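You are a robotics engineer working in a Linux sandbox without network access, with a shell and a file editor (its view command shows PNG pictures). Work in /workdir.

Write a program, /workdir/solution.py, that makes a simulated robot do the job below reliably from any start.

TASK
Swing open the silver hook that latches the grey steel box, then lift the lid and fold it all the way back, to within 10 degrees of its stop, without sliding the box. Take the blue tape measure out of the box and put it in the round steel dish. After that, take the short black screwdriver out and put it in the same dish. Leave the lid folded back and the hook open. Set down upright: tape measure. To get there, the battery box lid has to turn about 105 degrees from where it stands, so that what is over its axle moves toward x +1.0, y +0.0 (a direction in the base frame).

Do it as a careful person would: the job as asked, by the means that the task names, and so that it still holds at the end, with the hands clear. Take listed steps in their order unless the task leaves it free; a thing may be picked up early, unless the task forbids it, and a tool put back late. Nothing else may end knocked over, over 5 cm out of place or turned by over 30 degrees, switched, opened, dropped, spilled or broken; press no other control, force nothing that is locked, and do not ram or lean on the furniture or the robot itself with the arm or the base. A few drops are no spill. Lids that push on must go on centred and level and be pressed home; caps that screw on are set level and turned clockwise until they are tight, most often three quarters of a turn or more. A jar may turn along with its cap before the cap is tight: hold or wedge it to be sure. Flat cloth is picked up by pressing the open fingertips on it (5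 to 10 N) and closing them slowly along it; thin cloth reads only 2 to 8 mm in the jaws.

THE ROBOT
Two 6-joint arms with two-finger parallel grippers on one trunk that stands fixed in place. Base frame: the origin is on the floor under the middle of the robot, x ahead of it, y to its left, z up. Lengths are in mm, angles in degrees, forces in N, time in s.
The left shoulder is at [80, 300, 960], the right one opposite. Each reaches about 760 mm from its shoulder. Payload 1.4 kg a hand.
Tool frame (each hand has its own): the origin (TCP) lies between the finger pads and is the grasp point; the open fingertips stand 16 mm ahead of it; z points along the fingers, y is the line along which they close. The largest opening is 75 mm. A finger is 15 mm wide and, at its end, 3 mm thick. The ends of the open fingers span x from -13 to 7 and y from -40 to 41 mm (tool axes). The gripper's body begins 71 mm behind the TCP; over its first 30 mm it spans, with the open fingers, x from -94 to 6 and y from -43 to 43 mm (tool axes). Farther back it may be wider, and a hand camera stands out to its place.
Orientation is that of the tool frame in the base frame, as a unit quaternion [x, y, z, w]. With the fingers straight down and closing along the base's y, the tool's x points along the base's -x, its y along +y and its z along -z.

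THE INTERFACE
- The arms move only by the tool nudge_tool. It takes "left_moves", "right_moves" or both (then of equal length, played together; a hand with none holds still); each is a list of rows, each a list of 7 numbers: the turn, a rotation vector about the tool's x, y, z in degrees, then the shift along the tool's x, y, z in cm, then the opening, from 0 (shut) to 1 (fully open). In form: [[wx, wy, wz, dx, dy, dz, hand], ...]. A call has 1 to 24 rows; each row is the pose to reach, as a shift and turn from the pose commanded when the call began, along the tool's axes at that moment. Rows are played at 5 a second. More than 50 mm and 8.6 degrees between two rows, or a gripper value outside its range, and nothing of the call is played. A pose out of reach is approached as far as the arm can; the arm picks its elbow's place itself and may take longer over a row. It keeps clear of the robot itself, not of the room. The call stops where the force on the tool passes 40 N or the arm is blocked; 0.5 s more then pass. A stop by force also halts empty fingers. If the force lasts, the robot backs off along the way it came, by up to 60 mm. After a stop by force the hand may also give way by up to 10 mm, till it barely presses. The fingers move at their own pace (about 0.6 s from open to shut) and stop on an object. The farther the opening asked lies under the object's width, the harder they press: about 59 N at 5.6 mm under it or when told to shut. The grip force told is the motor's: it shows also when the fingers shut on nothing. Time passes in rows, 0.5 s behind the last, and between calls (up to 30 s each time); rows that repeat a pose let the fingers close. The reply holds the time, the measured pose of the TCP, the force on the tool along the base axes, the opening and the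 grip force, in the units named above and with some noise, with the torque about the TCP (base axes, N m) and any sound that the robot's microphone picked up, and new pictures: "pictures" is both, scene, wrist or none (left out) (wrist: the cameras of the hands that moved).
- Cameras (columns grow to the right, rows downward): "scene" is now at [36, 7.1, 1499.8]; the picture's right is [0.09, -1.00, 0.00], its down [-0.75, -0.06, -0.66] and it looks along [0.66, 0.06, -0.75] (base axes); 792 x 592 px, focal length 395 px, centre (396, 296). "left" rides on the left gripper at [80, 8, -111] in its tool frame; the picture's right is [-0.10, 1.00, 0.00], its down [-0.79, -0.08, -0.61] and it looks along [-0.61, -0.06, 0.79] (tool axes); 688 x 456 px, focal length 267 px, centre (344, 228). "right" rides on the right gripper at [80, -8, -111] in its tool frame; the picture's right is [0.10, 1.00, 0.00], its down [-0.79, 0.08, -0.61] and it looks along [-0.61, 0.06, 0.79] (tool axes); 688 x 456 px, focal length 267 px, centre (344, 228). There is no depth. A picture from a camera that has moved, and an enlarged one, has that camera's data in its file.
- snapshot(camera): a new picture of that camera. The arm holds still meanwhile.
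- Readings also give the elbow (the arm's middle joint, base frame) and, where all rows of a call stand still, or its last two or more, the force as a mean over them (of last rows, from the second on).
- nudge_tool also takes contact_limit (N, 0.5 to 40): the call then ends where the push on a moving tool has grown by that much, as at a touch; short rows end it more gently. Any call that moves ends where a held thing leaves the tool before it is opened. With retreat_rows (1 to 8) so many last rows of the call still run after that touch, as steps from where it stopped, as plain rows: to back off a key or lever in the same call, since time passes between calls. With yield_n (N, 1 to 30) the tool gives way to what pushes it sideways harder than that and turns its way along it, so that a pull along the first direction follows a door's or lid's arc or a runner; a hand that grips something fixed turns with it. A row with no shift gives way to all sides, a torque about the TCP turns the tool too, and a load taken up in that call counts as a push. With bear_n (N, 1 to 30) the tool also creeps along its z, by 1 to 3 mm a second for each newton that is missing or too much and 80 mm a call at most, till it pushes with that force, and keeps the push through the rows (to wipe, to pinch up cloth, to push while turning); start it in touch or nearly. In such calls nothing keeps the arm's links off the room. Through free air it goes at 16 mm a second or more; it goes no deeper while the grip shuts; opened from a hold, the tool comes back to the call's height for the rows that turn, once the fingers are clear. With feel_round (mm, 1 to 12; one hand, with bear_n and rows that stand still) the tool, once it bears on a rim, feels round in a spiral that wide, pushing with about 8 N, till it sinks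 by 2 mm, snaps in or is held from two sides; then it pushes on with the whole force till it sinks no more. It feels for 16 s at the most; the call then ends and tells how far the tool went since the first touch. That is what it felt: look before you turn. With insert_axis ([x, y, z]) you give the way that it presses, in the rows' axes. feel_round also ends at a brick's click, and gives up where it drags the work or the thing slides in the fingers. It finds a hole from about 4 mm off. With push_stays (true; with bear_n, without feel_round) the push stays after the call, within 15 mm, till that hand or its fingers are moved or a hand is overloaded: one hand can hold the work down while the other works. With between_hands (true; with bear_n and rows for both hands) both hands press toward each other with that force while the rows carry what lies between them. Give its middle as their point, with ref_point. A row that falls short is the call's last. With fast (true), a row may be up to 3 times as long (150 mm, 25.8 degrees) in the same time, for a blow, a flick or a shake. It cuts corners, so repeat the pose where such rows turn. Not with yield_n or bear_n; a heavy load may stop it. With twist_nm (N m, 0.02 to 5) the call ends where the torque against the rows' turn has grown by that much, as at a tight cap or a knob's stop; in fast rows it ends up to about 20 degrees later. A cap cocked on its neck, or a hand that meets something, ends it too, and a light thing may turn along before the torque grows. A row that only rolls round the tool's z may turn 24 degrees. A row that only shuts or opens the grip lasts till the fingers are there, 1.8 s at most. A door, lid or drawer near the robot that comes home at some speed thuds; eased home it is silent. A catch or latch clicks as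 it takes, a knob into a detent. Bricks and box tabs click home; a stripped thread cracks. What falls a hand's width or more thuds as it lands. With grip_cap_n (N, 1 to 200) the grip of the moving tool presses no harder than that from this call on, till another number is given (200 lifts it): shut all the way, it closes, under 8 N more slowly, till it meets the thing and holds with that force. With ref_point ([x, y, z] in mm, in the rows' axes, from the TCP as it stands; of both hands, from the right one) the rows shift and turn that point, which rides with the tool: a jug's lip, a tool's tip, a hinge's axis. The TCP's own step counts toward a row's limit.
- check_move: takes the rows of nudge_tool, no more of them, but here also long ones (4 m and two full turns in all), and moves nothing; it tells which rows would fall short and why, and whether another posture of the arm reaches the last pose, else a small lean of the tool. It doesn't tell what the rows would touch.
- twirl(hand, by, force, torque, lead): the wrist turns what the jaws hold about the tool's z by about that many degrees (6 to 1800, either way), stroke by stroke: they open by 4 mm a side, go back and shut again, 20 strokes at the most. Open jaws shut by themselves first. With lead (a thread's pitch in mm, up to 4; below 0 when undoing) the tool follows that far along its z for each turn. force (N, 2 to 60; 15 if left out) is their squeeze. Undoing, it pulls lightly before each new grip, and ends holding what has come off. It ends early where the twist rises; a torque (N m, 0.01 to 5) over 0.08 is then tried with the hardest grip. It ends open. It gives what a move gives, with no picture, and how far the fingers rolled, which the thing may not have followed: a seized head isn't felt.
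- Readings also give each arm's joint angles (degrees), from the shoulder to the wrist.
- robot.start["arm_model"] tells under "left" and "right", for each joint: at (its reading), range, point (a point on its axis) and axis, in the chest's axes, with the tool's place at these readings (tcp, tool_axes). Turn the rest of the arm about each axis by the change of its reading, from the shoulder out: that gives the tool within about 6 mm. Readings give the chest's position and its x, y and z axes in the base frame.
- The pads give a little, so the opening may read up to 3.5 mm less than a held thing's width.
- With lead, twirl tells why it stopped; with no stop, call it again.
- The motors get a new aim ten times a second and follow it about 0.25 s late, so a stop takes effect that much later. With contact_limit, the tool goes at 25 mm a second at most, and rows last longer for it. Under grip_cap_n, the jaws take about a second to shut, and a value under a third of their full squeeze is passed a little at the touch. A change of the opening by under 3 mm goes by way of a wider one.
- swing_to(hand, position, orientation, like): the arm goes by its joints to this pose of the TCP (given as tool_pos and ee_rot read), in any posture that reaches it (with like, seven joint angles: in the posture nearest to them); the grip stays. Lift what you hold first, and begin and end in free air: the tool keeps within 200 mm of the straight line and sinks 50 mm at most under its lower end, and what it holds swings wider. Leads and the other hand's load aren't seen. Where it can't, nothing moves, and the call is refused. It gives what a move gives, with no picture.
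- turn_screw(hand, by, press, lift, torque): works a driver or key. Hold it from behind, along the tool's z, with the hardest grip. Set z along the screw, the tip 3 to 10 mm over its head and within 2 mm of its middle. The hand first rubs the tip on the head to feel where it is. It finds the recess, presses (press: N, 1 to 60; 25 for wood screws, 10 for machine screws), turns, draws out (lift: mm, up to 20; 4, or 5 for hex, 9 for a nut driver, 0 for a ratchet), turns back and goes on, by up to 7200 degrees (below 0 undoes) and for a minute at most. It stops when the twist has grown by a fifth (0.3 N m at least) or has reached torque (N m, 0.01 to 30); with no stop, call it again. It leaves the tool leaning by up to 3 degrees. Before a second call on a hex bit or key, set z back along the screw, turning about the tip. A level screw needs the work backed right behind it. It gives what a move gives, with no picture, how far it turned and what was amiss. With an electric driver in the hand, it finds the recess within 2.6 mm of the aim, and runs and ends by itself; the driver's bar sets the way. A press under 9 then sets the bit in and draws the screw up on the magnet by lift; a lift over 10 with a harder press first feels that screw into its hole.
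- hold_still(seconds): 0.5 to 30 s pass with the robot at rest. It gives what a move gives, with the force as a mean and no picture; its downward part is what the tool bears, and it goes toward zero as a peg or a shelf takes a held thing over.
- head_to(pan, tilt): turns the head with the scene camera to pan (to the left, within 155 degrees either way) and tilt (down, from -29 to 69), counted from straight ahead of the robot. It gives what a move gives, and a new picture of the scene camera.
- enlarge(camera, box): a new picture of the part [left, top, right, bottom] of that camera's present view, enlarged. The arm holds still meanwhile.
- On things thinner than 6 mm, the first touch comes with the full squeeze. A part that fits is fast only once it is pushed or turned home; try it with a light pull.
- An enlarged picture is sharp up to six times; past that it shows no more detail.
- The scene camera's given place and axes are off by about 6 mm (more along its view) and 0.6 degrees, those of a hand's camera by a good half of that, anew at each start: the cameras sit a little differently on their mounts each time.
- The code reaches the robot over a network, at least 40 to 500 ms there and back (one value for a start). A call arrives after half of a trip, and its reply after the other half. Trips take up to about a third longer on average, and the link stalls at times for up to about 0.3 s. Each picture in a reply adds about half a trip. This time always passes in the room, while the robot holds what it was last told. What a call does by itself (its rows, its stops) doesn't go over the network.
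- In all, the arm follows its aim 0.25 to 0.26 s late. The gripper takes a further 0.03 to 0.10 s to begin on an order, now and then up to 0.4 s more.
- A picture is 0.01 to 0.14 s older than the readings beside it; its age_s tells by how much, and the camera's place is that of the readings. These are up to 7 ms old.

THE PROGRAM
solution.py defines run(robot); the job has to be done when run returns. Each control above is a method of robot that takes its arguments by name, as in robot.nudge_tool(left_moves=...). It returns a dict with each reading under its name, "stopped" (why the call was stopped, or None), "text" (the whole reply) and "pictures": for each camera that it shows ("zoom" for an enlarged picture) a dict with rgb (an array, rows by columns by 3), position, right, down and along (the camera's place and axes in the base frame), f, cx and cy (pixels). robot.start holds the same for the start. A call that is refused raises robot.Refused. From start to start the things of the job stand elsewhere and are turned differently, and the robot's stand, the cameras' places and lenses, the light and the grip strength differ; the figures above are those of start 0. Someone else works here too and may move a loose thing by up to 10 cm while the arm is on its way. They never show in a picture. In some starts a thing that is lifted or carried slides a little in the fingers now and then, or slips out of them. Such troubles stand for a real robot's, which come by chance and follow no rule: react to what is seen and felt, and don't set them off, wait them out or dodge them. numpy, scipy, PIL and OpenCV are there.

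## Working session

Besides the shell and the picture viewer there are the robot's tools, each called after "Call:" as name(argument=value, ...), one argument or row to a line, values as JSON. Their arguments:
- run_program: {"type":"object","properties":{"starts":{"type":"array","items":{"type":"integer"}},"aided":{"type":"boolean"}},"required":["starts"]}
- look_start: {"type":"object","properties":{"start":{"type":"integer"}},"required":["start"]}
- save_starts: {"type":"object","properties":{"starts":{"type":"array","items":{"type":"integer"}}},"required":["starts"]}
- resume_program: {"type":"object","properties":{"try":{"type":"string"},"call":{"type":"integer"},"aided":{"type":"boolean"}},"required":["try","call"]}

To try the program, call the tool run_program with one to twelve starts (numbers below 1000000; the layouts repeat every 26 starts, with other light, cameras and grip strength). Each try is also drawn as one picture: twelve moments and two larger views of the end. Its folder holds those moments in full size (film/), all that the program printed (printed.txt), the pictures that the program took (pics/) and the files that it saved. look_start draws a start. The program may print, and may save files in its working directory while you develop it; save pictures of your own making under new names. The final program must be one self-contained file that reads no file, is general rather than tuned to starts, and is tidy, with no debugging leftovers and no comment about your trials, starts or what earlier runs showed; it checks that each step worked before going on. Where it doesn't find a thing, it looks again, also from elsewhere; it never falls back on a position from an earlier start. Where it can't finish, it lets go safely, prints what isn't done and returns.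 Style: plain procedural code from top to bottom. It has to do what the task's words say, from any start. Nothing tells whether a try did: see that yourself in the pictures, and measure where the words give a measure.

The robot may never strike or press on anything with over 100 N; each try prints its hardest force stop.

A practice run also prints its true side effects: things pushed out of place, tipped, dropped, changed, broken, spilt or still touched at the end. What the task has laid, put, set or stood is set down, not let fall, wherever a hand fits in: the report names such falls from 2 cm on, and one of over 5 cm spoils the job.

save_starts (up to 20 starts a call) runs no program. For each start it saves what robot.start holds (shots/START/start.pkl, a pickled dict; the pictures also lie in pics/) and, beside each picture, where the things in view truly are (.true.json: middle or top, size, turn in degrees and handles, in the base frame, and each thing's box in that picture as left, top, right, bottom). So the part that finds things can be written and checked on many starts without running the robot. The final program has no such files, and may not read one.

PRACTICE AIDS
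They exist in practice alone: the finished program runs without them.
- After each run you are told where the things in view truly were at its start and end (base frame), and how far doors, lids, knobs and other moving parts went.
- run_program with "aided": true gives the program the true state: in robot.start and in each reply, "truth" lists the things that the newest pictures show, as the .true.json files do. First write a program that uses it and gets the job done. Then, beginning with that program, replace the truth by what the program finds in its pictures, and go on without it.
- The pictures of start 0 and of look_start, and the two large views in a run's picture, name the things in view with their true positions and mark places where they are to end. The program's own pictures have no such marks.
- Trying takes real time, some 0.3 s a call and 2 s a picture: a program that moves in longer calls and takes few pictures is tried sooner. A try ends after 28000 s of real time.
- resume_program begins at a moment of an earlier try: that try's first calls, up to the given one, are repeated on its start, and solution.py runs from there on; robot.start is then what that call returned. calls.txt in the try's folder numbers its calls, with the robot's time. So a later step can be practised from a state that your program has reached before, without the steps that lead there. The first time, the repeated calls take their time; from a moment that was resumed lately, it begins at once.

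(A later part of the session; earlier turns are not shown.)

```bash
cd /workdir/runs; ls 026_start208 026_start208/film; python - <<'E'
import cv2
print(cv2.imread('026_start208/film.png').shape)
E
head -c 600 026_start208/calls.txt; grep -l -i "left the tool\|thud" 026_*/calls.txt
```

```text
026_start208:
calls.txt
film
film.png
pics
printed.txt
solution.py

026_start208/film:
00_0s.png
01_22s.png
02_47s.png
03_66s.png
04_85s.png
05_109s.png
06_126s.png
07_159s.png
08_190s.png
09_234s.png
10_279s.png
11_290s.png
(1000, 1280, 3)
1 2.6 s nudge_tool
2 3.5 s swing_to
3 9.1 s nudge_tool
4 10.8 s nudge_tool
5 12.9 s nudge_tool
6 13.8 s swing_to
7 19.3 s nudge_tool
8 21.2 s nudge_tool
9 22.4 s head_to
10 30.4 s head_to
11 30.7 s enlarge
12 37.7 s head_to
13 39.1 s head_to
14 39.4 s enlarge
15 41.3 s nudge_tool
16 46.6 s nudge_tool
17 51.3 s nudge_tool
18 51.5 s snapshot
19 54.8 s nudge_tool
20 57.2 s nudge_tool
21 58.3 s nudge_tool
22 58.5 s snapshot
23 59.6 s nudge_tool
24 60.9 s nudge_tool
25 61.9 s nudge_tool
26 66.4 s nudge_tool
27 69.0 s nudge_tool
28 70.3 s nudge_tool
29 72.7 s nudge_tool
30 72.8 s snapshot
31 75.3 s 
```

View /workdir/runs/026_start429/film.png

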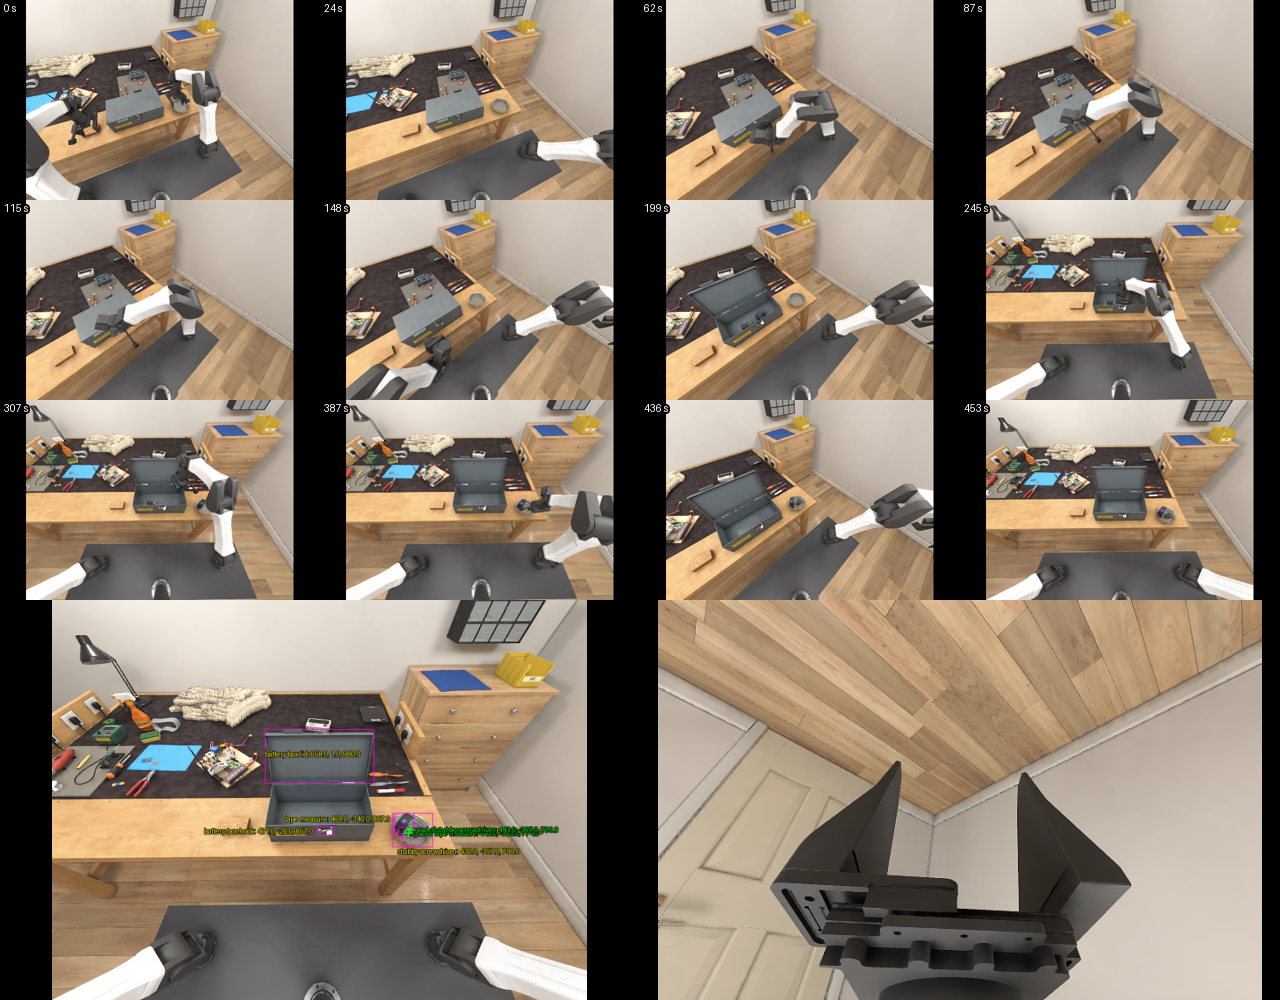

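```bash
cd /workdir/dev; ls ../runs/026_start208/pics | tail -8; cat > endviews.py <<'E'
import sys,glob,cv2,numpy as np
ims=[]
for d in sorted(glob.glob('/workdir/runs/%s_start*'%sys.argv[1])):
    z=sorted(glob.glob(d+'/pics/*zoom*.png'))[-2]
    im=cv2.imread(z);h,w=im.shape[:2];s=min(h,w);im=cv2.resize(im[(h-s)//2:(h+s)//2,(w-s)//2:(w+s)//2],(300,300),interpolation=cv2.INTER_AREA)
    im=(255*(im/255.)**0.7).astype(np.uint8)
    cv2.putText(im,d.split('start')[-1],(5,22),0,0.7,(0,0,255),2);ims.append(im)
while len(ims)%4: ims.append(0*ims[0])
cv2.imwrite('/tmp/ends.png',np.vstack([np.hstack(ims[k:k+4]) for k in range(0,len(ims),4)]))
E
python endviews.py 026
```

```text
158_scene.json
158_scene.png
159_zoom.json
159_zoom.png
160_scene.json
160_scene.png
161_zoom.json
161_zoom.png
```

View /tmp/ends.png

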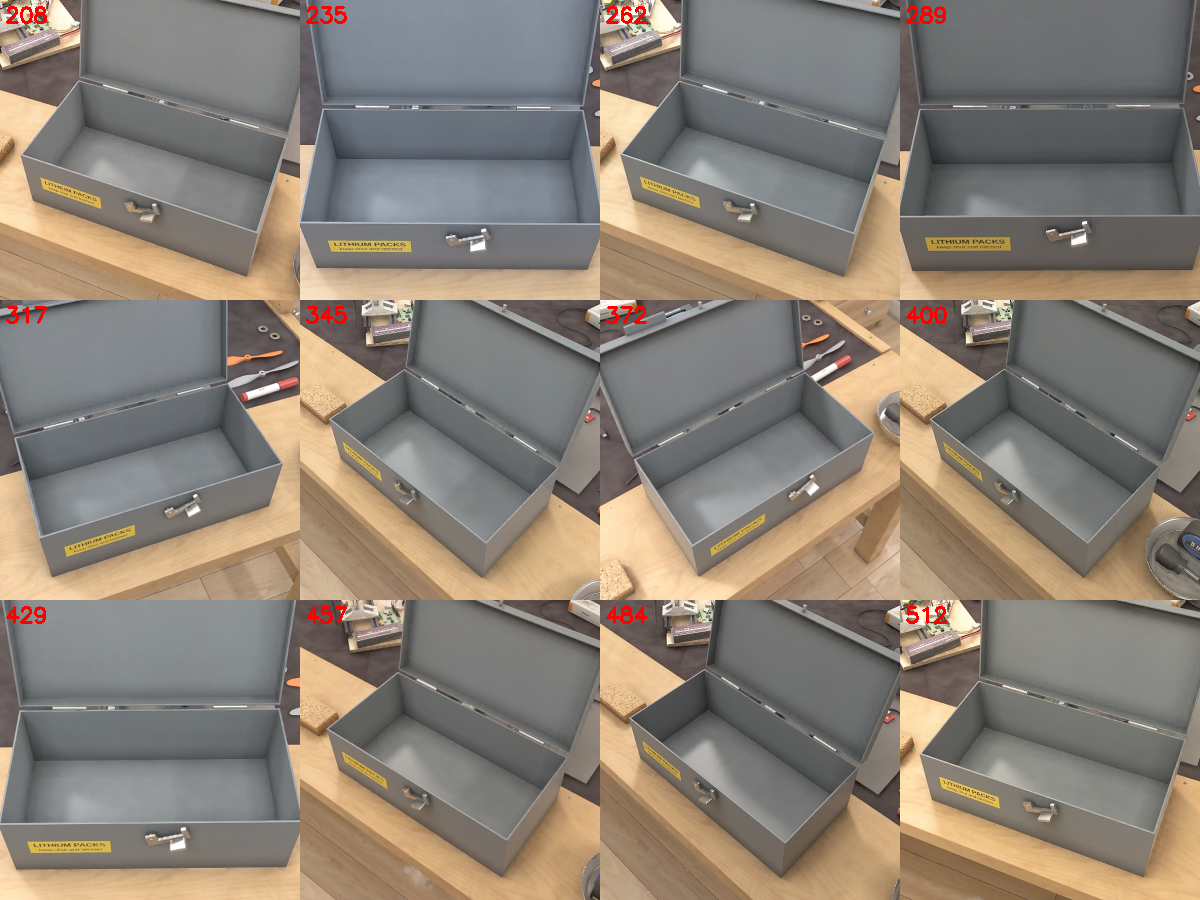

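```bash
cd /workdir/dev; sed -i 's/\[-2\]/[-3]/' endviews.py; python endviews.py 026
```

```text
(no output)
```

View /tmp/ends.png

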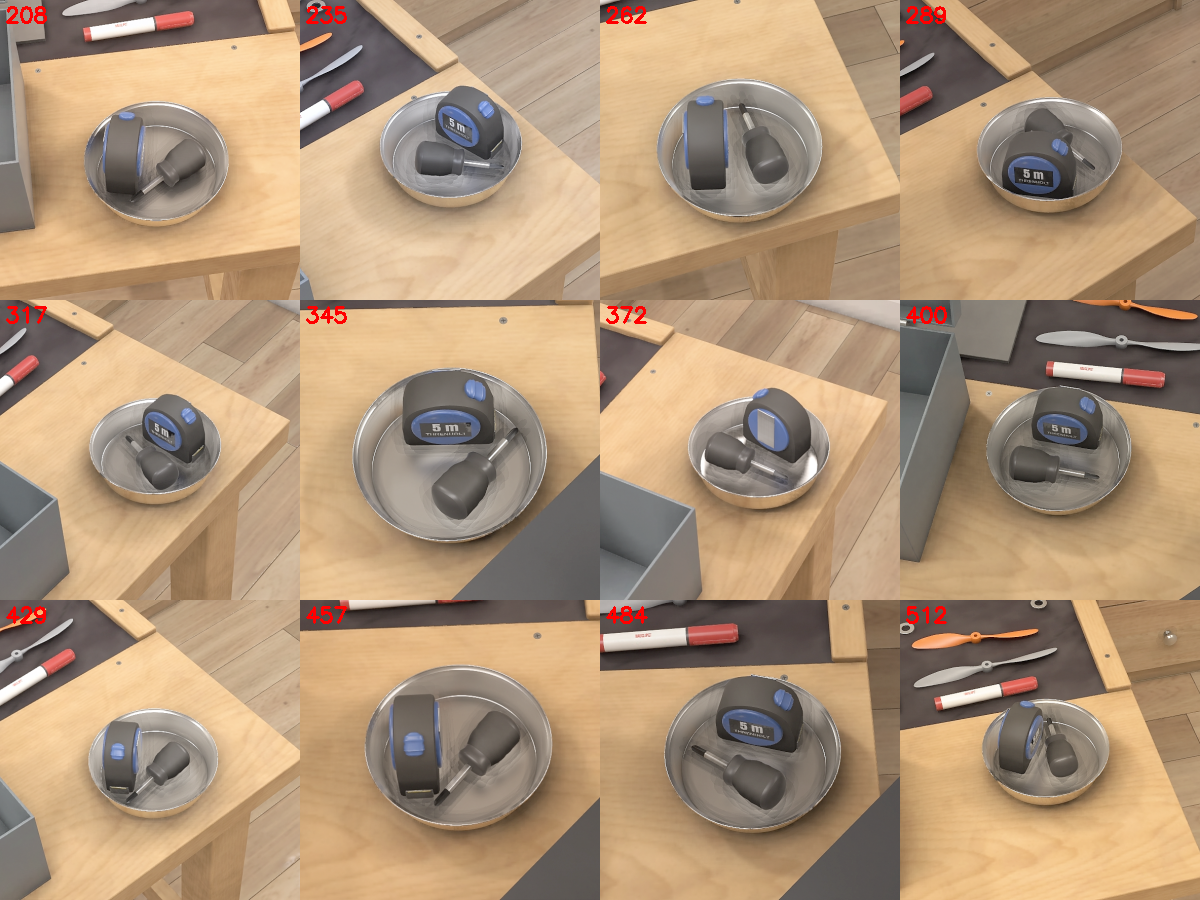

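Call:
run_program(
  starts=[552,583,612,641,669,696,723,750,777,804,831,836],
)

```text
start 552: the program ran to its end; ended at 305 s after 148 calls; force stops 0; side effects: none; picture: runs/027_start552/film.png
truly, at the start (base frame, mm): battery box hook middle [360.0, -75.0, 880.0], turned to 0.0 degrees (shut 0.0, open 70.0); battery box lid middle [429.0, 7.0, 904.0], turned to -0.0 degrees (shut 0.0, open 105.0); tape measure middle [459.0, -36.0, 797.0], turned -45.0 degrees; dish top [629.0, -306.0, 774.0], turned -107.0 degrees; steel parts dish middle [629.0, -306.0, 781.0], turned -107.0 degrees; 4 mm hex key middle [421.0, 258.0, 762.0], turned -25.0 degrees; small screw middle [477.0, 278.0, 762.0], turned -25.0 degrees; small screw middle [500.0, 307.0, 762.0], turned 30.0 degrees; small screw middle [510.0, 280.0, 762.0], turned 85.0 degrees; logger's USB plug middle [499.0, 359.0, 764.0], turned 141.0 degrees; small battery middle [541.0, 216.0, 778.0], turned -137.0 degrees; balance wire middle [584.0, 282.0, 776.0]; balance wire middle [585.0, 281.0, 773.0]; big battery middle [325.0, 495.0, 781.0], turned -167.0 degrees; small battery's balance plug middle [602.0, 311.0, 769.0], turned -35.0 degrees; battery lead middle [621.0, 269.0, 774.0]
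truly, at the end (base frame, mm): battery box hook middle [373.0, -88.0, 857.0], turned to 70.0 degrees (shut 0.0, open 70.0); battery box lid middle [535.0, 113.0, 980.0], turned to 105.0 degrees (shut 0.0, open 105.0); tape measure middle [646.0, -337.0, 807.0], turned 29.0 degrees; dish top [629.0, -306.0, 774.0], turned -107.0 degrees; stubby screwdriver middle [615.0, -303.0, 790.0], turned -122.0 degrees; steel parts dish middle [629.0, -306.0, 781.0], turned -107.0 degrees; pliers middle [-23.0, 779.0, 768.0], turned 37.0 degrees
truly, parts that move: battery box hook turns from 0 (shut) to 70 (open) degrees: 0 at the start, 0 to 70 on the way, 70 at the end; battery box lid turns from 0 (shut) to 105 (open) degrees: -0 at the start, -0 to 105 on the way, 105 at the end; motor bell turns from 0 (shut) to 360 (open) degrees: 0 at the start, 0 to 0 on the way, 0 at the end
Done: hook open, lid folded back, tape measure and screwdriver in the dish.

start 583: the program ran to its end; ended at 322 s after 138 calls; force stops 0; side effects: none; picture: runs/027_start583/film.png
truly, at the start (base frame, mm): battery box hook middle [420.0, -6.0, 880.0], turned to 0.0 degrees (shut 0.0, open 70.0); battery box lid middle [502.0, -76.0, 904.0], turned to -0.0 degrees (shut 0.0, open 105.0); dish top [244.0, -330.0, 774.0], turned -113.0 degrees; steel parts dish middle [244.0, -330.0, 781.0], turned -113.0 degrees; marker pen middle [373.0, -430.0, 769.0], turned -132.0 degrees; grey propeller middle [404.0, -475.0, 765.0], turned -129.0 degrees; orange propeller middle [450.0, -514.0, 765.0], turned -139.0 degrees; steel battery box middle [502.0, -78.0, 821.0], turned -135.0 degrees; cell key middle [606.0, -270.0, 783.0], slid to -0.0 (shut 0.0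, open 2.0); cell checker middle [616.0, -277.0, 773.0], turned -127.0 degrees; sanding block middle [728.0, 191.0, 775.0], turned -135.0 degrees; washer middle [416.0, -626.0, 761.0], turned -135.0 degrees; washer middle [450.0, -641.0, 761.0], turned -135.0 degrees; charger's balance board middle [671.0, -409.0, 772.0], turned -145.0 degrees; small battery middle [711.0, -187.0, 778.0], turned 133.0 degrees; fireproof charging slab top [718.0, -371.0, 766.0], turned -135.0 degrees
truly, at the end (base frame, mm): battery box hook middle [407.0, -19.0, 858.0], turned to 67.0 degrees (shut 0.0, open 70.0); battery box lid middle [608.0, -181.0, 980.0], turned to 105.0 degrees (shut 0.0, open 105.0); tape measure middle [268.0, -307.0, 807.0], turned 135.0 degrees; dish top [244.0, -330.0, 774.0], turned -113.0 degrees; stubby screwdriver middle [220.0, -322.0, 790.0], turned 91.0 degrees; steel parts dish middle [244.0, -330.0, 781.0], turned -113.0 degrees
truly, parts that move: battery box hook turns from 0 (shut) to 70 (open) degrees: 0 at the start, 0 to 67 on the way, 67 at the end; battery box lid turns from 0 (shut) to 105 (open) degrees: -0 at the start, -0 to 105 on the way, 105 at the end; cell key slides from 0 (shut) to 2 (open) mm: -0 at the start, -0 to -0 on the way, -0 at the end
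Done: hook open, lid folded back, tape measure and screwdriver in the dish.

start 612: the program ran to its end; ended at 449 s after 182 calls; force stops 0; side effects: none; picture: runs/027_start612/film.png
truly, at the start (base frame, mm): battery box hook middle [430.0, -4.0, 880.0], turned to 0.0 degrees (shut 0.0, open 70.0); battery box lid middle [500.0, 78.0, 904.0], turned to -0.0 degrees (shut 0.0, open 105.0); dish top [706.0, -248.0, 774.0], turned -56.0 degrees; steel parts dish middle [706.0, -248.0, 781.0], turned -56.0 degrees; sanding block middle [233.0, 304.0, 775.0], turned -45.0 degrees; 4 mm hex key middle [491.0, 329.0, 762.0], turned -25.0 degrees; big battery middle [396.0, 566.0, 781.0], turned -167.0 degrees; steel battery box middle [502.0, 78.0, 821.0], turned -45.0 degrees; logger's USB plug middle [570.0, 430.0, 764.0], turned 141.0 degrees; small battery middle [612.0, 286.0, 778.0], turned -137.0 degrees; black propeller middle [288.0, 646.0, 874.0], turned -89.0 degrees; battery lead middle [518.0, 595.0, 774.0]; battery lead middle [513.0, 600.0, 774.0]; controller board middle [426.0, 642.0, 784.0], turned 16.0 degrees; thrust stand middle [412.0, 673.0, 825.0], turned -45.0 degrees; big battery's balance plug middle [519.0, 623.0, 772.0], turned -54.0 degrees
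truly, at the end (base frame, mm): battery box hook middle [443.0, -17.0, 857.0], turned to 70.0 degrees (shut 0.0, open 70.0); battery box lid middle [606.0, 183.0, 980.0], turned to 105.0 degrees (shut 0.0, open 105.0); tape measure middle [725.0, -276.0, 807.0], turned 32.0 degrees; dish top [707.0, -248.0, 774.0], turned -56.0 degrees; stubby screwdriver middle [695.0, -233.0, 790.0], turned -127.0 degrees; steel parts dish middle [707.0, -248.0, 781.0], turned -56.0 degrees
truly, parts that move: battery box hook turns from 0 (shut) to 70 (open) degrees: 0 at the start, 0 to 70 on the way, 70 at the end; battery box lid turns from 0 (shut) to 105 (open) degrees: -0 at the start, -0 to 105 on the way, 105 at the end
Done: hook open, lid folded back, tape measure and screwdriver in the dish.

start 641: the program ran to its end; ended at 462 s after 210 calls; force stops 0; side effects: none; picture: runs/027_start641/film.png
truly, at the start (base frame, mm): battery box hook middle [501.0, 93.0, 880.0], turned to 0.0 degrees (shut 0.0, open 70.0); battery box lid middle [608.0, 101.0, 904.0], turned to -0.0 degrees (shut 0.0, open 105.0); dish top [619.0, -304.0, 774.0], turned -3.0 degrees; steel parts dish middle [619.0, -304.0, 781.0], turned -3.0 degrees; sanding block middle [580.0, 450.0, 775.0], turned -90.0 degrees; steel battery box middle [610.0, 100.0, 821.0], turned -90.0 degrees; marker pen middle [768.0, -240.0, 769.0], turned -87.0 degrees; grey propeller middle [822.0, -250.0, 765.0], turned -84.0 degrees
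truly, at the end (base frame, mm): battery box hook middle [501.0, 74.0, 857.0], turned to 70.0 degrees (shut 0.0, open 70.0); battery box lid middle [758.0, 101.0, 980.0], turned to 105.0 degrees (shut 0.0, open 105.0); tape measure middle [639.0, -278.0, 807.0], turned -31.0 degrees; dish top [619.0, -304.0, 774.0], turned -2.0 degrees; stubby screwdriver middle [626.0, -319.0, 788.0], turned 8.0 degrees; steel parts dish middle [619.0, -304.0, 781.0], turned -2.0 degrees
truly, parts that move: battery box hook turns from 0 (shut) to 70 (open) degrees: 0 at the start, 0 to 70 on the way, 70 at the end; battery box lid turns from 0 (shut) to 105 (open) degrees: -0 at the start, -0 to 105 on the way, 105 at the end; motor bell turns from 0 (shut) to 360 (open) degrees: 0 at the start, 0 to 0 on the way, 0 at the end; cell key slides from 0 (shut) to 2 (open) mm: -0 at the start, -0 to -0 on the way, -0 at the end
Done: hook open, lid folded back, tape measure and screwdriver in the dish.

start 669: the program ran to its end; ended at 390 s after 169 calls; force stops 0; side effects: none; picture: runs/027_start669/film.png
truly, at the start (base frame, mm): battery box hook middle [451.0, -157.0, 880.0], turned to 0.0 degrees (shut 0.0, open 70.0); battery box lid middle [558.0, -149.0, 904.0], turned to -0.0 degrees (shut 0.0, open 105.0); dish top [514.0, -518.0, 774.0], turned -150.0 degrees; steel parts dish middle [514.0, -518.0, 781.0], turned -150.0 degrees; sanding block middle [530.0, 200.0, 775.0], turned -90.0 degrees; steel battery box middle [560.0, -150.0, 821.0], turned -90.0 degrees; marker pen middle [718.0, -490.0, 769.0], turned -87.0 degrees; cell checker middle [782.0, -210.0, 773.0], turned -82.0 degrees; black propeller middle [811.0, 403.0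, 874.0], turned -134.0 degrees; motor bell middle [827.0, 387.0, 874.0], turned to 0.0 degrees (shut 0.0, open 360.0)
truly, at the end (base frame, mm): battery box hook middle [451.0, -176.0, 857.0], turned to 70.0 degrees (shut 0.0, open 70.0); battery box lid middle [708.0, -149.0, 980.0], turned to 105.0 degrees (shut 0.0, open 105.0); tape measure middle [543.0, -503.0, 807.0], turned -60.0 degrees; dish top [514.0, -518.0, 774.0], turned -150.0 degrees; stubby screwdriver middle [507.0, -517.0, 790.0], turned 91.0 degrees; steel parts dish middle [514.0, -518.0, 781.0], turned -150.0 degrees
truly, parts that move: battery box hook turns from 0 (shut) to 70 (open) degrees: 0 at the start, 0 to 70 on the way, 70 at the end; battery box lid turns from 0 (shut) to 105 (open) degrees: -0 at the start, -0 to 105 on the way, 105 at the end; motor bell turns from 0 (shut) to 360 (open) degrees: 0 at the start, 0 to 0 on the way, 0 at the end; cell key slides from 0 (shut) to 2 (open) mm: -0 at the start, -0 to -0 on the way, -0 at the end
Done: hook open, lid folded back, tape measure and screwdriver in the dish.

start 696: the program ran to its end; ended at 314 s after 144 calls; force stops 0; side effects: none; picture: runs/027_start696/film.png
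truly, at the start (base frame, mm): battery box hook middle [299.0, -693.0, 880.0], turned to 0.0 degrees (shut 0.0, open 70.0); battery box lid middle [192.0, -701.0, 904.0], turned to -0.0 degrees (shut 0.0, open 105.0); dish top [258.0, -299.0, 774.0], turned -68.0 degrees; steel parts dish middle [258.0, -299.0, 781.0], turned -68.0 degrees; steel battery box middle [190.0, -700.0, 821.0], turned 90.0 degrees; cell key middle [-19.0, -638.0, 783.0], slid to -0.0 (shut 0.0, open 2.0); cell checker middle [-32.0, -640.0, 773.0], turned 98.0 degrees; small battery middle [-35.0, -770.0, 778.0], turned -2.0 degrees; battery lead middle [-128.0, -744.0, 774.0]; battery lead middle [-129.0, -751.0, 774.0]; 4 mm hex key middle [20.0, -885.0, 762.0], turned 110.0 degrees; charger's balance board middle [-164.0, -585.0, 772.0], turned 80.0 degrees; fireproof charging slab top [-170.0, -645.0, 766.0], turned 90.0 degrees; small battery's balance plug middle [-146.0, -794.0, 769.0], turned 100.0 degrees; small battery's power plug middle [-184.0, -738.0, 770.0], turned -100.0 degrees; marker pen middle [32.0, -360.0, 769.0], turned 93.0 degrees
truly, at the end (base frame, mm): battery box hook middle [299.0, -674.0, 857.0], turned to 70.0 degrees (shut 0.0, open 70.0); battery box lid middle [42.0, -701.0, 980.0], turned to 105.0 degrees (shut 0.0, open 105.0); tape measure middle [279.0, -325.0, 807.0], turned -148.0 degrees; dish top [258.0, -299.0, 774.0], turned -68.0 degrees; stubby screwdriver middle [241.0, -301.0, 790.0], turned -122.0 degrees; steel parts dish middle [258.0, -299.0, 781.0], turned -68.0 degrees; current dial middle [-272.0, -588.0, 818.0], turned to 0.0 degrees (shut 0.0, open 120.0); mode dial middle [-272.0, -642.0, 818.0], turned to 0.0 degrees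 (shut 0.0, open 90.0); start key middle [-272.0, -548.0, 812.0], slid to -0.0 (shut 0.0, open 2.0); battery charger middle [-293.0, -600.0, 788.0], turned 90.0 degrees; balance board lead middle [-221.0, -525.0, 770.0]; charger's balance board middle [-164.0, -585.0, 772.0], turned 80.0 degrees; fireproof charging slab top [-170.0, -645.0, 766.0], turned 90.0 degrees; logger's switch middle [-496.0, -662.0, 802.0], slid to 0.0 (shut 0.0, open 10.0); small battery's power plug middle [-184.0, -738.0, 770.0], turned -100.0 degrees; battery charger cord middle [-359.0, -377.0, 771.0]
truly, parts that move: battery box hook turns from 0 (shut) to 70 (open) degrees: 0 at the start, 0 to 70 on the way, 70 at the end; battery box lid turns from 0 (shut) to 105 (open) degrees: -0 at the start, -0 to 105 on the way, 105 at the end; cell key slides from 0 (shut) to 2 (open) mm: -0 at the start, -0 to -0 on the way, -0 at the end; mode dial turns from 0 (shut) to 90 (open) degrees: 0 at the start, 0 to 0 on the way, 0 at the end; current dial turns from 0 (shut) to 120 (open) degrees: 0 at the start, 0 to 0 on the way, 0 at the end; start key slides from 0 (shut) to 2 (open) mm: -0 at the start, -0 to -0 on the way, -0 at the end; logger's switch slides from 0 (shut) to 10 (open) mm: 0 at the start, 0 to 0 on the way, 0 at the end
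Done: hook open, lid folded back, tape measure and screwdriver in the dish.

start 723: the program ran to its end; ended at 768 s after 286 calls; force stops 0; side effects: none; picture: runs/027_start723/film.png
truly, at the start (base frame, mm): battery box hook middle [430.0, 137.0, 880.0], turned to 0.0 degrees (shut 0.0, open 70.0); battery box lid middle [500.0, 219.0, 904.0], turned to -0.0 degrees (shut 0.0, open 105.0); dish top [744.0, -66.0, 774.0], turned 50.0 degrees; steel parts dish middle [744.0, -66.0, 781.0], turned 50.0 degrees; sanding block middle [233.0, 445.0, 775.0], turned -45.0 degrees; spinner nut middle [277.0, 787.0, 874.0], turned -89.0 degrees; black propeller middle [288.0, 788.0, 874.0], turned -89.0 degrees; motor bell middle [311.0, 788.0, 874.0], turned to 0.0 degrees (shut 0.0, open 360.0); 4 mm hex key middle [491.0, 470.0, 762.0], turned -25.0 degrees; big battery middle [396.0, 707.0, 781.0], turned -167.0 degrees; steel battery box middle [502.0, 219.0, 821.0], turned -45.0 degrees; logger's USB plug middle [570.0, 571.0, 764.0], turned 141.0 degrees
truly, at the end (base frame, mm): battery box hook middle [443.0, 124.0, 858.0], turned to 66.9 degrees (shut 0.0, open 70.0); battery box lid middle [606.0, 325.0, 980.0], turned to 105.0 degrees (shut 0.0, open 105.0); tape measure middle [742.0, -42.0, 807.0], turned 12.0 degrees; dish top [747.0, -73.0, 774.0], turned 40.0 degrees; stubby screwdriver middle [770.0, -80.0, 790.0], turned 62.0 degrees; steel parts dish middle [747.0, -73.0, 781.0], turned 40.0 degrees
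truly, parts that move: battery box hook turns from 0 (shut) to 70 (open) degrees: 0 at the start, 0 to 66.9 on the way, 66.9 at the end; battery box lid turns from 0 (shut) to 105 (open) degrees: -0 at the start, -0 to 105 on the way, 105 at the end; motor bell turns from 0 (shut) to 360 (open) degrees: 0 at the start, 0 to 0 on the way, 0 at the end; cell key slides from 0 (shut) to 2 (open) mm: -0 at the start, -0 to -0 on the way, -0 at the end
Done: hook open, lid folded back, tape measure and screwdriver in the dish.

start 750: the program ran to its end; ended at 324 s after 142 calls; force stops 0; side effects: none; picture: runs/027_start750/film.png
truly, at the start (base frame, mm): battery box hook middle [420.0, -77.0, 880.0], turned to 0.0 degrees (shut 0.0, open 70.0); battery box lid middle [502.0, -146.0, 904.0], turned to -0.0 degrees (shut 0.0, open 105.0); dish top [264.0, -346.0, 774.0], turned -29.0 degrees; steel parts dish middle [264.0, -346.0, 781.0], turned -29.0 degrees; marker pen middle [373.0, -501.0, 769.0], turned -132.0 degrees; grey propeller middle [404.0, -546.0, 765.0], turned -129.0 degrees; orange propeller middle [450.0, -585.0, 765.0], turned -139.0 degrees; cell key middle [606.0, -340.0, 783.0], slid to -0.0 (shut 0.0, open 2.0); cell checker middle [616.0, -348.0, 773.0], turned -127.0 degrees; steel battery box middle [502.0, -148.0, 821.0], turned -135.0 degrees; washer middle [416.0, -697.0, 761.0], turned -135.0 degrees; charger's balance board middle [671.0, -480.0, 772.0], turned -145.0 degrees; washer middle [450.0, -712.0, 761.0], turned -135.0 degrees; balance board lead middle [669.0, -563.0, 770.0]; fireproof charging slab top [718.0, -442.0, 766.0], turned -135.0 degrees; small battery middle [711.0, -258.0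, 778.0], turned 133.0 degrees
truly, at the end (base frame, mm): battery box hook middle [407.0, -90.0, 858.0], turned to 67.4 degrees (shut 0.0, open 70.0); battery box lid middle [608.0, -252.0, 980.0], turned to 105.0 degrees (shut 0.0, open 105.0); tape measure middle [287.0, -322.0, 807.0], turned 135.0 degrees; dish top [264.0, -346.0, 774.0], turned -29.0 degrees; stubby screwdriver middle [246.0, -339.0, 790.0], turned 98.0 degrees; steel parts dish middle [264.0, -346.0, 781.0], turned -29.0 degrees
truly, parts that move: battery box hook turns from 0 (shut) to 70 (open) degrees: 0 at the start, 0 to 67.4 on the way, 67.4 at the end; battery box lid turns from 0 (shut) to 105 (open) degrees: -0 at the start, -0 to 105 on the way, 105 at the end; cell key slides from 0 (shut) to 2 (open) mm: -0 at the start, -0 to -0 on the way, -0 at the end; start key slides from 0 (shut) to 2 (open) mm: -0 at the start, -0 to -0 on the way, -0 at the end
Done: hook open, lid folded back, tape measure and screwdriver in the dish.

start 777: the program ran to its end; ended at 327 s after 139 calls; force stops 0; side effects: none; picture: runs/027_start777/film.png
truly, at the start (base frame, mm): battery box hook middle [451.0, 243.0, 880.0], turned to 0.0 degrees (shut 0.0, open 70.0); battery box lid middle [558.0, 251.0, 904.0], turned to -0.0 degrees (shut 0.0, open 105.0); dish top [556.0, -114.0, 774.0], turned -23.0 degrees; steel parts dish middle [556.0, -114.0, 781.0], turned -23.0 degrees; steel battery box middle [560.0, 250.0, 821.0], turned -90.0 degrees; sanding block middle [530.0, 600.0, 775.0], turned -90.0 degrees; small battery middle [785.0, 320.0, 778.0], turned 178.0 degrees; marker pen middle [718.0, -90.0, 769.0], turned -87.0 degrees; cell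 checker middle [782.0, 190.0, 773.0], turned -82.0 degrees; grey propeller middle [772.0, -100.0, 765.0], turned -84.0 degrees
truly, at the end (base frame, mm): battery box hook middle [451.0, 224.0, 857.0], turned to 70.0 degrees (shut 0.0, open 70.0); battery box lid middle [708.0, 251.0, 980.0], turned to 105.0 degrees (shut 0.0, open 105.0); tape measure middle [568.0, -85.0, 807.0], turned -16.0 degrees; dish top [556.0, -114.0, 774.0], turned -23.0 degrees; stubby screwdriver middle [549.0, -126.0, 790.0], turned 124.0 degrees; steel parts dish middle [556.0, -114.0, 781.0], turned -23.0 degrees
truly, parts that move: battery box hook turns from 0 (shut) to 70 (open) degrees: 0 at the start, 0 to 70 on the way, 70 at the end; battery box lid turns from 0 (shut) to 105 (open) degrees: -0 at the start, -0 to 105 on the way, 105 at the end; cell key slides from 0 (shut) to 2 (open) mm: -0 at the start, -0 to -0 on the way, -0 at the end
Done: hook open, lid folded back, tape measure and screwdriver in the dish.

start 804: the program ran to its end; ended at 305 s after 144 calls; force stops 0; side effects: none; picture: runs/027_start804/film.png
truly, at the start (base frame, mm): battery box hook middle [491.0, 65.0, 880.0], turned to 0.0 degrees (shut 0.0, open 70.0); battery box lid middle [573.0, -5.0, 904.0], turned to -0.0 degrees (shut 0.0, open 105.0); tape measure middle [530.0, -35.0, 797.0], turned -135.0 degrees; dish top [255.0, -291.0, 774.0], turned 94.0 degrees; steel parts dish middle [255.0, -291.0, 781.0], turned 94.0 degrees; marker pen middle [444.0, -359.0, 769.0], turned -132.0 degrees; grey propeller middle [475.0, -404.0, 765.0], turned -129.0 degrees; orange propeller middle [521.0, -443.0, 765.0], turned -139.0 degrees; washer middle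 [487.0, -555.0, 761.0], turned -135.0 degrees; cell key middle [677.0, -199.0, 783.0], slid to -0.0 (shut 0.0, open 2.0); washer middle [521.0, -571.0, 761.0], turned -135.0 degrees; cell checker middle [687.0, -207.0, 773.0], turned -127.0 degrees; steel battery box middle [573.0, -7.0, 821.0], turned -135.0 degrees; charger's balance board middle [742.0, -339.0, 772.0], turned -145.0 degrees; balance board lead middle [740.0, -422.0, 770.0]; fireproof charging slab top [788.0, -301.0, 766.0], turned -135.0 degrees
truly, at the end (base frame, mm): battery box hook middle [478.0, 52.0, 857.0], turned to 70.0 degrees (shut 0.0, open 70.0); battery box lid middle [678.0, -111.0, 980.0], turned to 105.0 degrees (shut 0.0, open 105.0); tape measure middle [278.0, -316.0, 807.0], turned -136.0 degrees; dish top [255.0, -291.0, 774.0], turned 94.0 degrees; stubby screwdriver middle [237.0, -287.0, 790.0], turned -105.0 degrees; steel parts dish middle [255.0, -291.0, 781.0], turned 94.0 degrees
truly, parts that move: battery box hook turns from 0 (shut) to 70 (open) degrees: 0 at the start, 0 to 70 on the way, 70 at the end; battery box lid turns from 0 (shut) to 105 (open) degrees: -0 at the start, -0 to 105 on the way, 105 at the end; cell key slides from 0 (shut) to 2 (open) mm: -0 at the start, -0 to -0 on the way, -0 at the end
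Done: hook open, lid folded back, tape measure and screwdriver in the dish.

start 831: the program ran to its end; ended at 322 s after 152 calls; force stops 0; side effects: none; picture: runs/027_start831/film.png
truly, at the start (base frame, mm): battery box hook middle [299.0, -693.0, 880.0], turned to 0.0 degrees (shut 0.0, open 70.0); battery box lid middle [192.0, -701.0, 904.0], turned to -0.0 degrees (shut 0.0, open 105.0); dish top [244.0, -345.0, 774.0], turned 152.0 degrees; steel parts dish middle [244.0, -345.0, 781.0], turned 152.0 degrees; steel battery box middle [190.0, -700.0, 821.0], turned 90.0 degrees; cell key middle [-19.0, -638.0, 783.0], slid to -0.0 (shut 0.0, open 2.0); cell checker middle [-32.0, -640.0, 773.0], turned 98.0 degrees; small battery middle [-35.0, -770.0, 778.0], turned -2.0 degrees; battery lead middle [-128.0, -744.0, 774.0]; battery lead middle [-129.0, -751.0, 774.0]; 4 mm hex key middle [20.0, -885.0, 762.0], turned 110.0 degrees; charger's balance board middle [-164.0, -585.0, 772.0], turned 80.0 degrees; fireproof charging slab top [-170.0, -645.0, 766.0], turned 90.0 degrees; small battery's balance plug middle [-146.0, -794.0, 769.0], turned 100.0 degrees; small battery's power plug middle [-184.0, -738.0, 770.0], turned -100.0 degrees; marker pen middle [32.0, -360.0, 769.0], turned 93.0 degrees
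truly, at the end (base frame, mm): battery box hook middle [299.0, -674.0, 857.0], turned to 70.0 degrees (shut 0.0, open 70.0); battery box lid middle [42.0, -701.0, 980.0], turned to 105.0 degrees (shut 0.0, open 105.0); tape measure middle [269.0, -324.0, 807.0], turned 136.0 degrees; dish top [244.0, -345.0, 774.0], turned 153.0 degrees; stubby screwdriver middle [215.0, -339.0, 790.0], turned 95.0 degrees; steel parts dish middle [244.0, -345.0, 781.0], turned 153.0 degrees; current dial middle [-272.0, -588.0, 818.0], turned to 0.0 degrees (shut 0.0, open 120.0); mode dial middle [-272.0, -642.0, 818.0], turned to 0.0 degrees (shut 0.0, open 90.0); start key middle [-272.0, -548.0, 812.0], slid to -0.0 (shut 0.0, open 2.0); battery charger middle [-293.0, -600.0, 788.0], turned 90.0 degrees; balance board lead middle [-221.0, -525.0, 770.0]; charger's balance board middle [-164.0, -585.0, 772.0], turned 80.0 degrees; fireproof charging slab top [-170.0, -645.0, 766.0], turned 90.0 degrees; logger's switch middle [-496.0, -662.0, 802.0], slid to 0.0 (shut 0.0, open 10.0); washer middle [-128.0, -448.0, 761.0], turned 90.0 degrees; battery charger cord middle [-359.0, -377.0, 771.0]
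truly, parts that move: battery box hook turns from 0 (shut) to 70 (open) degrees: 0 at the start, 0 to 70 on the way, 70 at the end; battery box lid turns from 0 (shut) to 105 (open) degrees: -0 at the start, -0 to 105 on the way, 105 at the end; cell key slides from 0 (shut) to 2 (open) mm: -0 at the start, -0 to -0 on the way, -0 at the end; mode dial turns from 0 (shut) to 90 (open) degrees: 0 at the start, 0 to 0 on the way, 0 at the end; current dial turns from 0 (shut) to 120 (open) degrees: 0 at the start, 0 to 0 on the way, 0 at the end; start key slides from 0 (shut) to 2 (open) mm: -0 at the start, -0 to -0 on the way, -0 at the end; logger's switch slides from 0 (shut) to 10 (open) mm: 0 at the start, 0 to 0 on the way, 0 at the end
Done: hook open, lid folded back, tape measure and screwdriver in the dish.

start 836: the program ran to its end; ended at 325 s after 140 calls; force stops 0; side effects: none; picture: runs/027_start836/film.png
truly, at the start (base frame, mm): battery box hook middle [491.0, 65.0, 880.0], turned to 0.0 degrees (shut 0.0, open 70.0); battery box lid middle [573.0, -5.0, 904.0], turned to -0.0 degrees (shut 0.0, open 105.0); tape measure middle [530.0, -35.0, 797.0], turned -135.0 degrees; dish top [346.0, -270.0, 774.0], turned 33.0 degrees; steel parts dish middle [346.0, -270.0, 781.0], turned 33.0 degrees; marker pen middle [444.0, -359.0, 769.0], turned -132.0 degrees; grey propeller middle [475.0, -404.0, 765.0], turned -129.0 degrees; orange propeller middle [521.0, -443.0, 765.0], turned -139.0 degrees; washer middle [487.0, -555.0, 761.0], turned -135.0 degrees; cell key middle [677.0, -199.0, 783.0], slid to -0.0 (shut 0.0, open 2.0); washer middle [521.0, -571.0, 761.0], turned -135.0 degrees; cell checker middle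 [687.0, -207.0, 773.0], turned -127.0 degrees; steel battery box middle [573.0, -7.0, 821.0], turned -135.0 degrees; charger's balance board middle [742.0, -339.0, 772.0], turned -145.0 degrees; balance board lead middle [740.0, -422.0, 770.0]; fireproof charging slab top [788.0, -301.0, 766.0], turned -135.0 degrees
truly, at the end (base frame, mm): battery box hook middle [478.0, 52.0, 857.0], turned to 69.8 degrees (shut 0.0, open 70.0); battery box lid middle [678.0, -111.0, 980.0], turned to 105.0 degrees (shut 0.0, open 105.0); tape measure middle [363.0, -240.0, 807.0], turned 152.0 degrees; dish top [346.0, -271.0, 774.0], turned 33.0 degrees; stubby screwdriver middle [337.0, -288.0, 790.0], turned 146.0 degrees; steel parts dish middle [346.0, -271.0, 781.0], turned 33.0 degrees
truly, parts that move: battery box hook turns from 0 (shut) to 70 (open) degrees: 0 at the start, 0 to 70 on the way, 69.8 at the end; battery box lid turns from 0 (shut) to 105 (open) degrees: -0 at the start, -0 to 105 on the way, 105 at the end; cell key slides from 0 (shut) to 2 (open) mm: -0 at the start, -0 to -0 on the way, -0 at the end
Done: hook open, lid folded back, tape measure and screwdriver in the dish.
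```

```bash
cd /workdir/dev; python endviews.py 027; cd ../runs; cat 02[67]_*/calls.txt | awk '{$1="";$2="";$3="";print}' | sort | uniq -c | sort -rn | head; cat 027_start723/printed.txt; ls 027_start723/pics | grep png | tr '\n' ' '; cat 027_start723/pics/$(ls 027_start723/pics | grep json | sed -n 30p)
```

```text
   2806    nudge_tool
    500    snapshot
    307    head_to
    222    enlarge
     54    swing_to
      6    hold_still
Done: hook open, lid folded back, tape measure and screwdriver in the dish.
000_left.png 000_right.png 000_scene.png 012_scene.png 013_scene.png 014_zoom.png 015_scene.png 016_scene.png 017_zoom.png 024_right.png 026_right.png 031_right.png 045_right.png 054_left.png 060_left.png 076_scene.png 077_zoom.png 078_scene.png 079_scene.png 080_zoom.png 081_scene.png 082_zoom.png 088_left.png 091_left.png 099_left.png 103_left.png 105_left.png 122_left.png 132_right.png 135_right.png 142_right.png 145_right.png 147_right.png 156_right.png 158_right.png 161_right.png 168_right.png 170_right.png 185_right.png 192_left.png 196_left.png 200_scene.png 201_scene.png 202_zoom.png 203_scene.png 204_zoom.png 209_left.png 212_left.png 219_left.png 221_left.png 223_left.png 239_left.png 242_left.png 245_left.png 252_left.png 255_left.png 257_left.png 273_left.png 282_right.png 284_right.png 295_right.png 298_right.png 299_scene.png 300_scene.png 301_zoom.png 303_right.png 317_right.png 321_scene.png 322_zoom.png 323_scene.png 324_zoom.png 325_scene.png 326_zoom.png {"position": [468.5, -64.0, 833.3], "right": [-0.0653, 0.9975, -0.0276], "down": [-0.0477, 0.0245, 0.9986], "along": [0.9967, 0.0666, 0.046], "f": 267.4, "cx": 344.0, "cy": 228.0, "age_s": 0.034}
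```

View /tmp/ends.png

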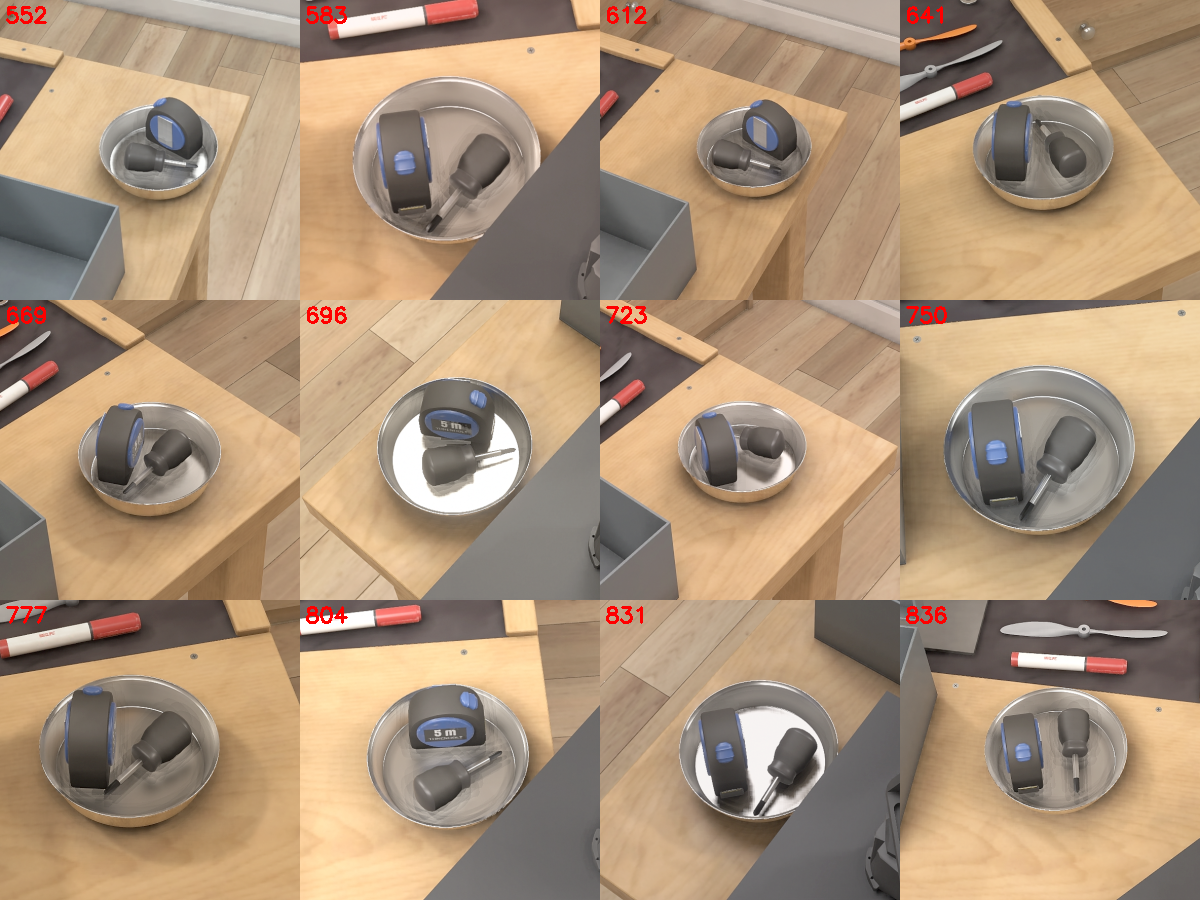

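```bash
cd /workdir/dev; cat > handviews.py <<'E'
import sys,glob,cv2,numpy as np,os
d,a,b=sys.argv[1],int(sys.argv[2]),int(sys.argv[3]);cols=int(sys.argv[4]) if len(sys.argv)>4 else 4
W=1400//cols;H=W*2//3
ims=[]
for z in sorted(glob.glob('/workdir/runs/%s/pics/*.png'%d)):
    n=os.path.basename(z)
    if a<=int(n[:3])<=b and 'scene' not in n:
        im=cv2.resize(cv2.imread(z),(W,H),interpolation=cv2.INTER_AREA);im=(255*(im/255.)**0.7).astype(np.uint8)
        cv2.putText(im,n[:5],(5,18),0,0.6,(0,0,255),2);ims.append(im)
while len(ims)%cols: ims.append(0*ims[0])
cv2.imwrite('/tmp/hv.png',np.vstack([np.hstack(ims[k:k+cols]) for k in range(0,len(ims),cols)]))
E
python handviews.py 027_start723 130 322 6
```

```text
(no output)
```

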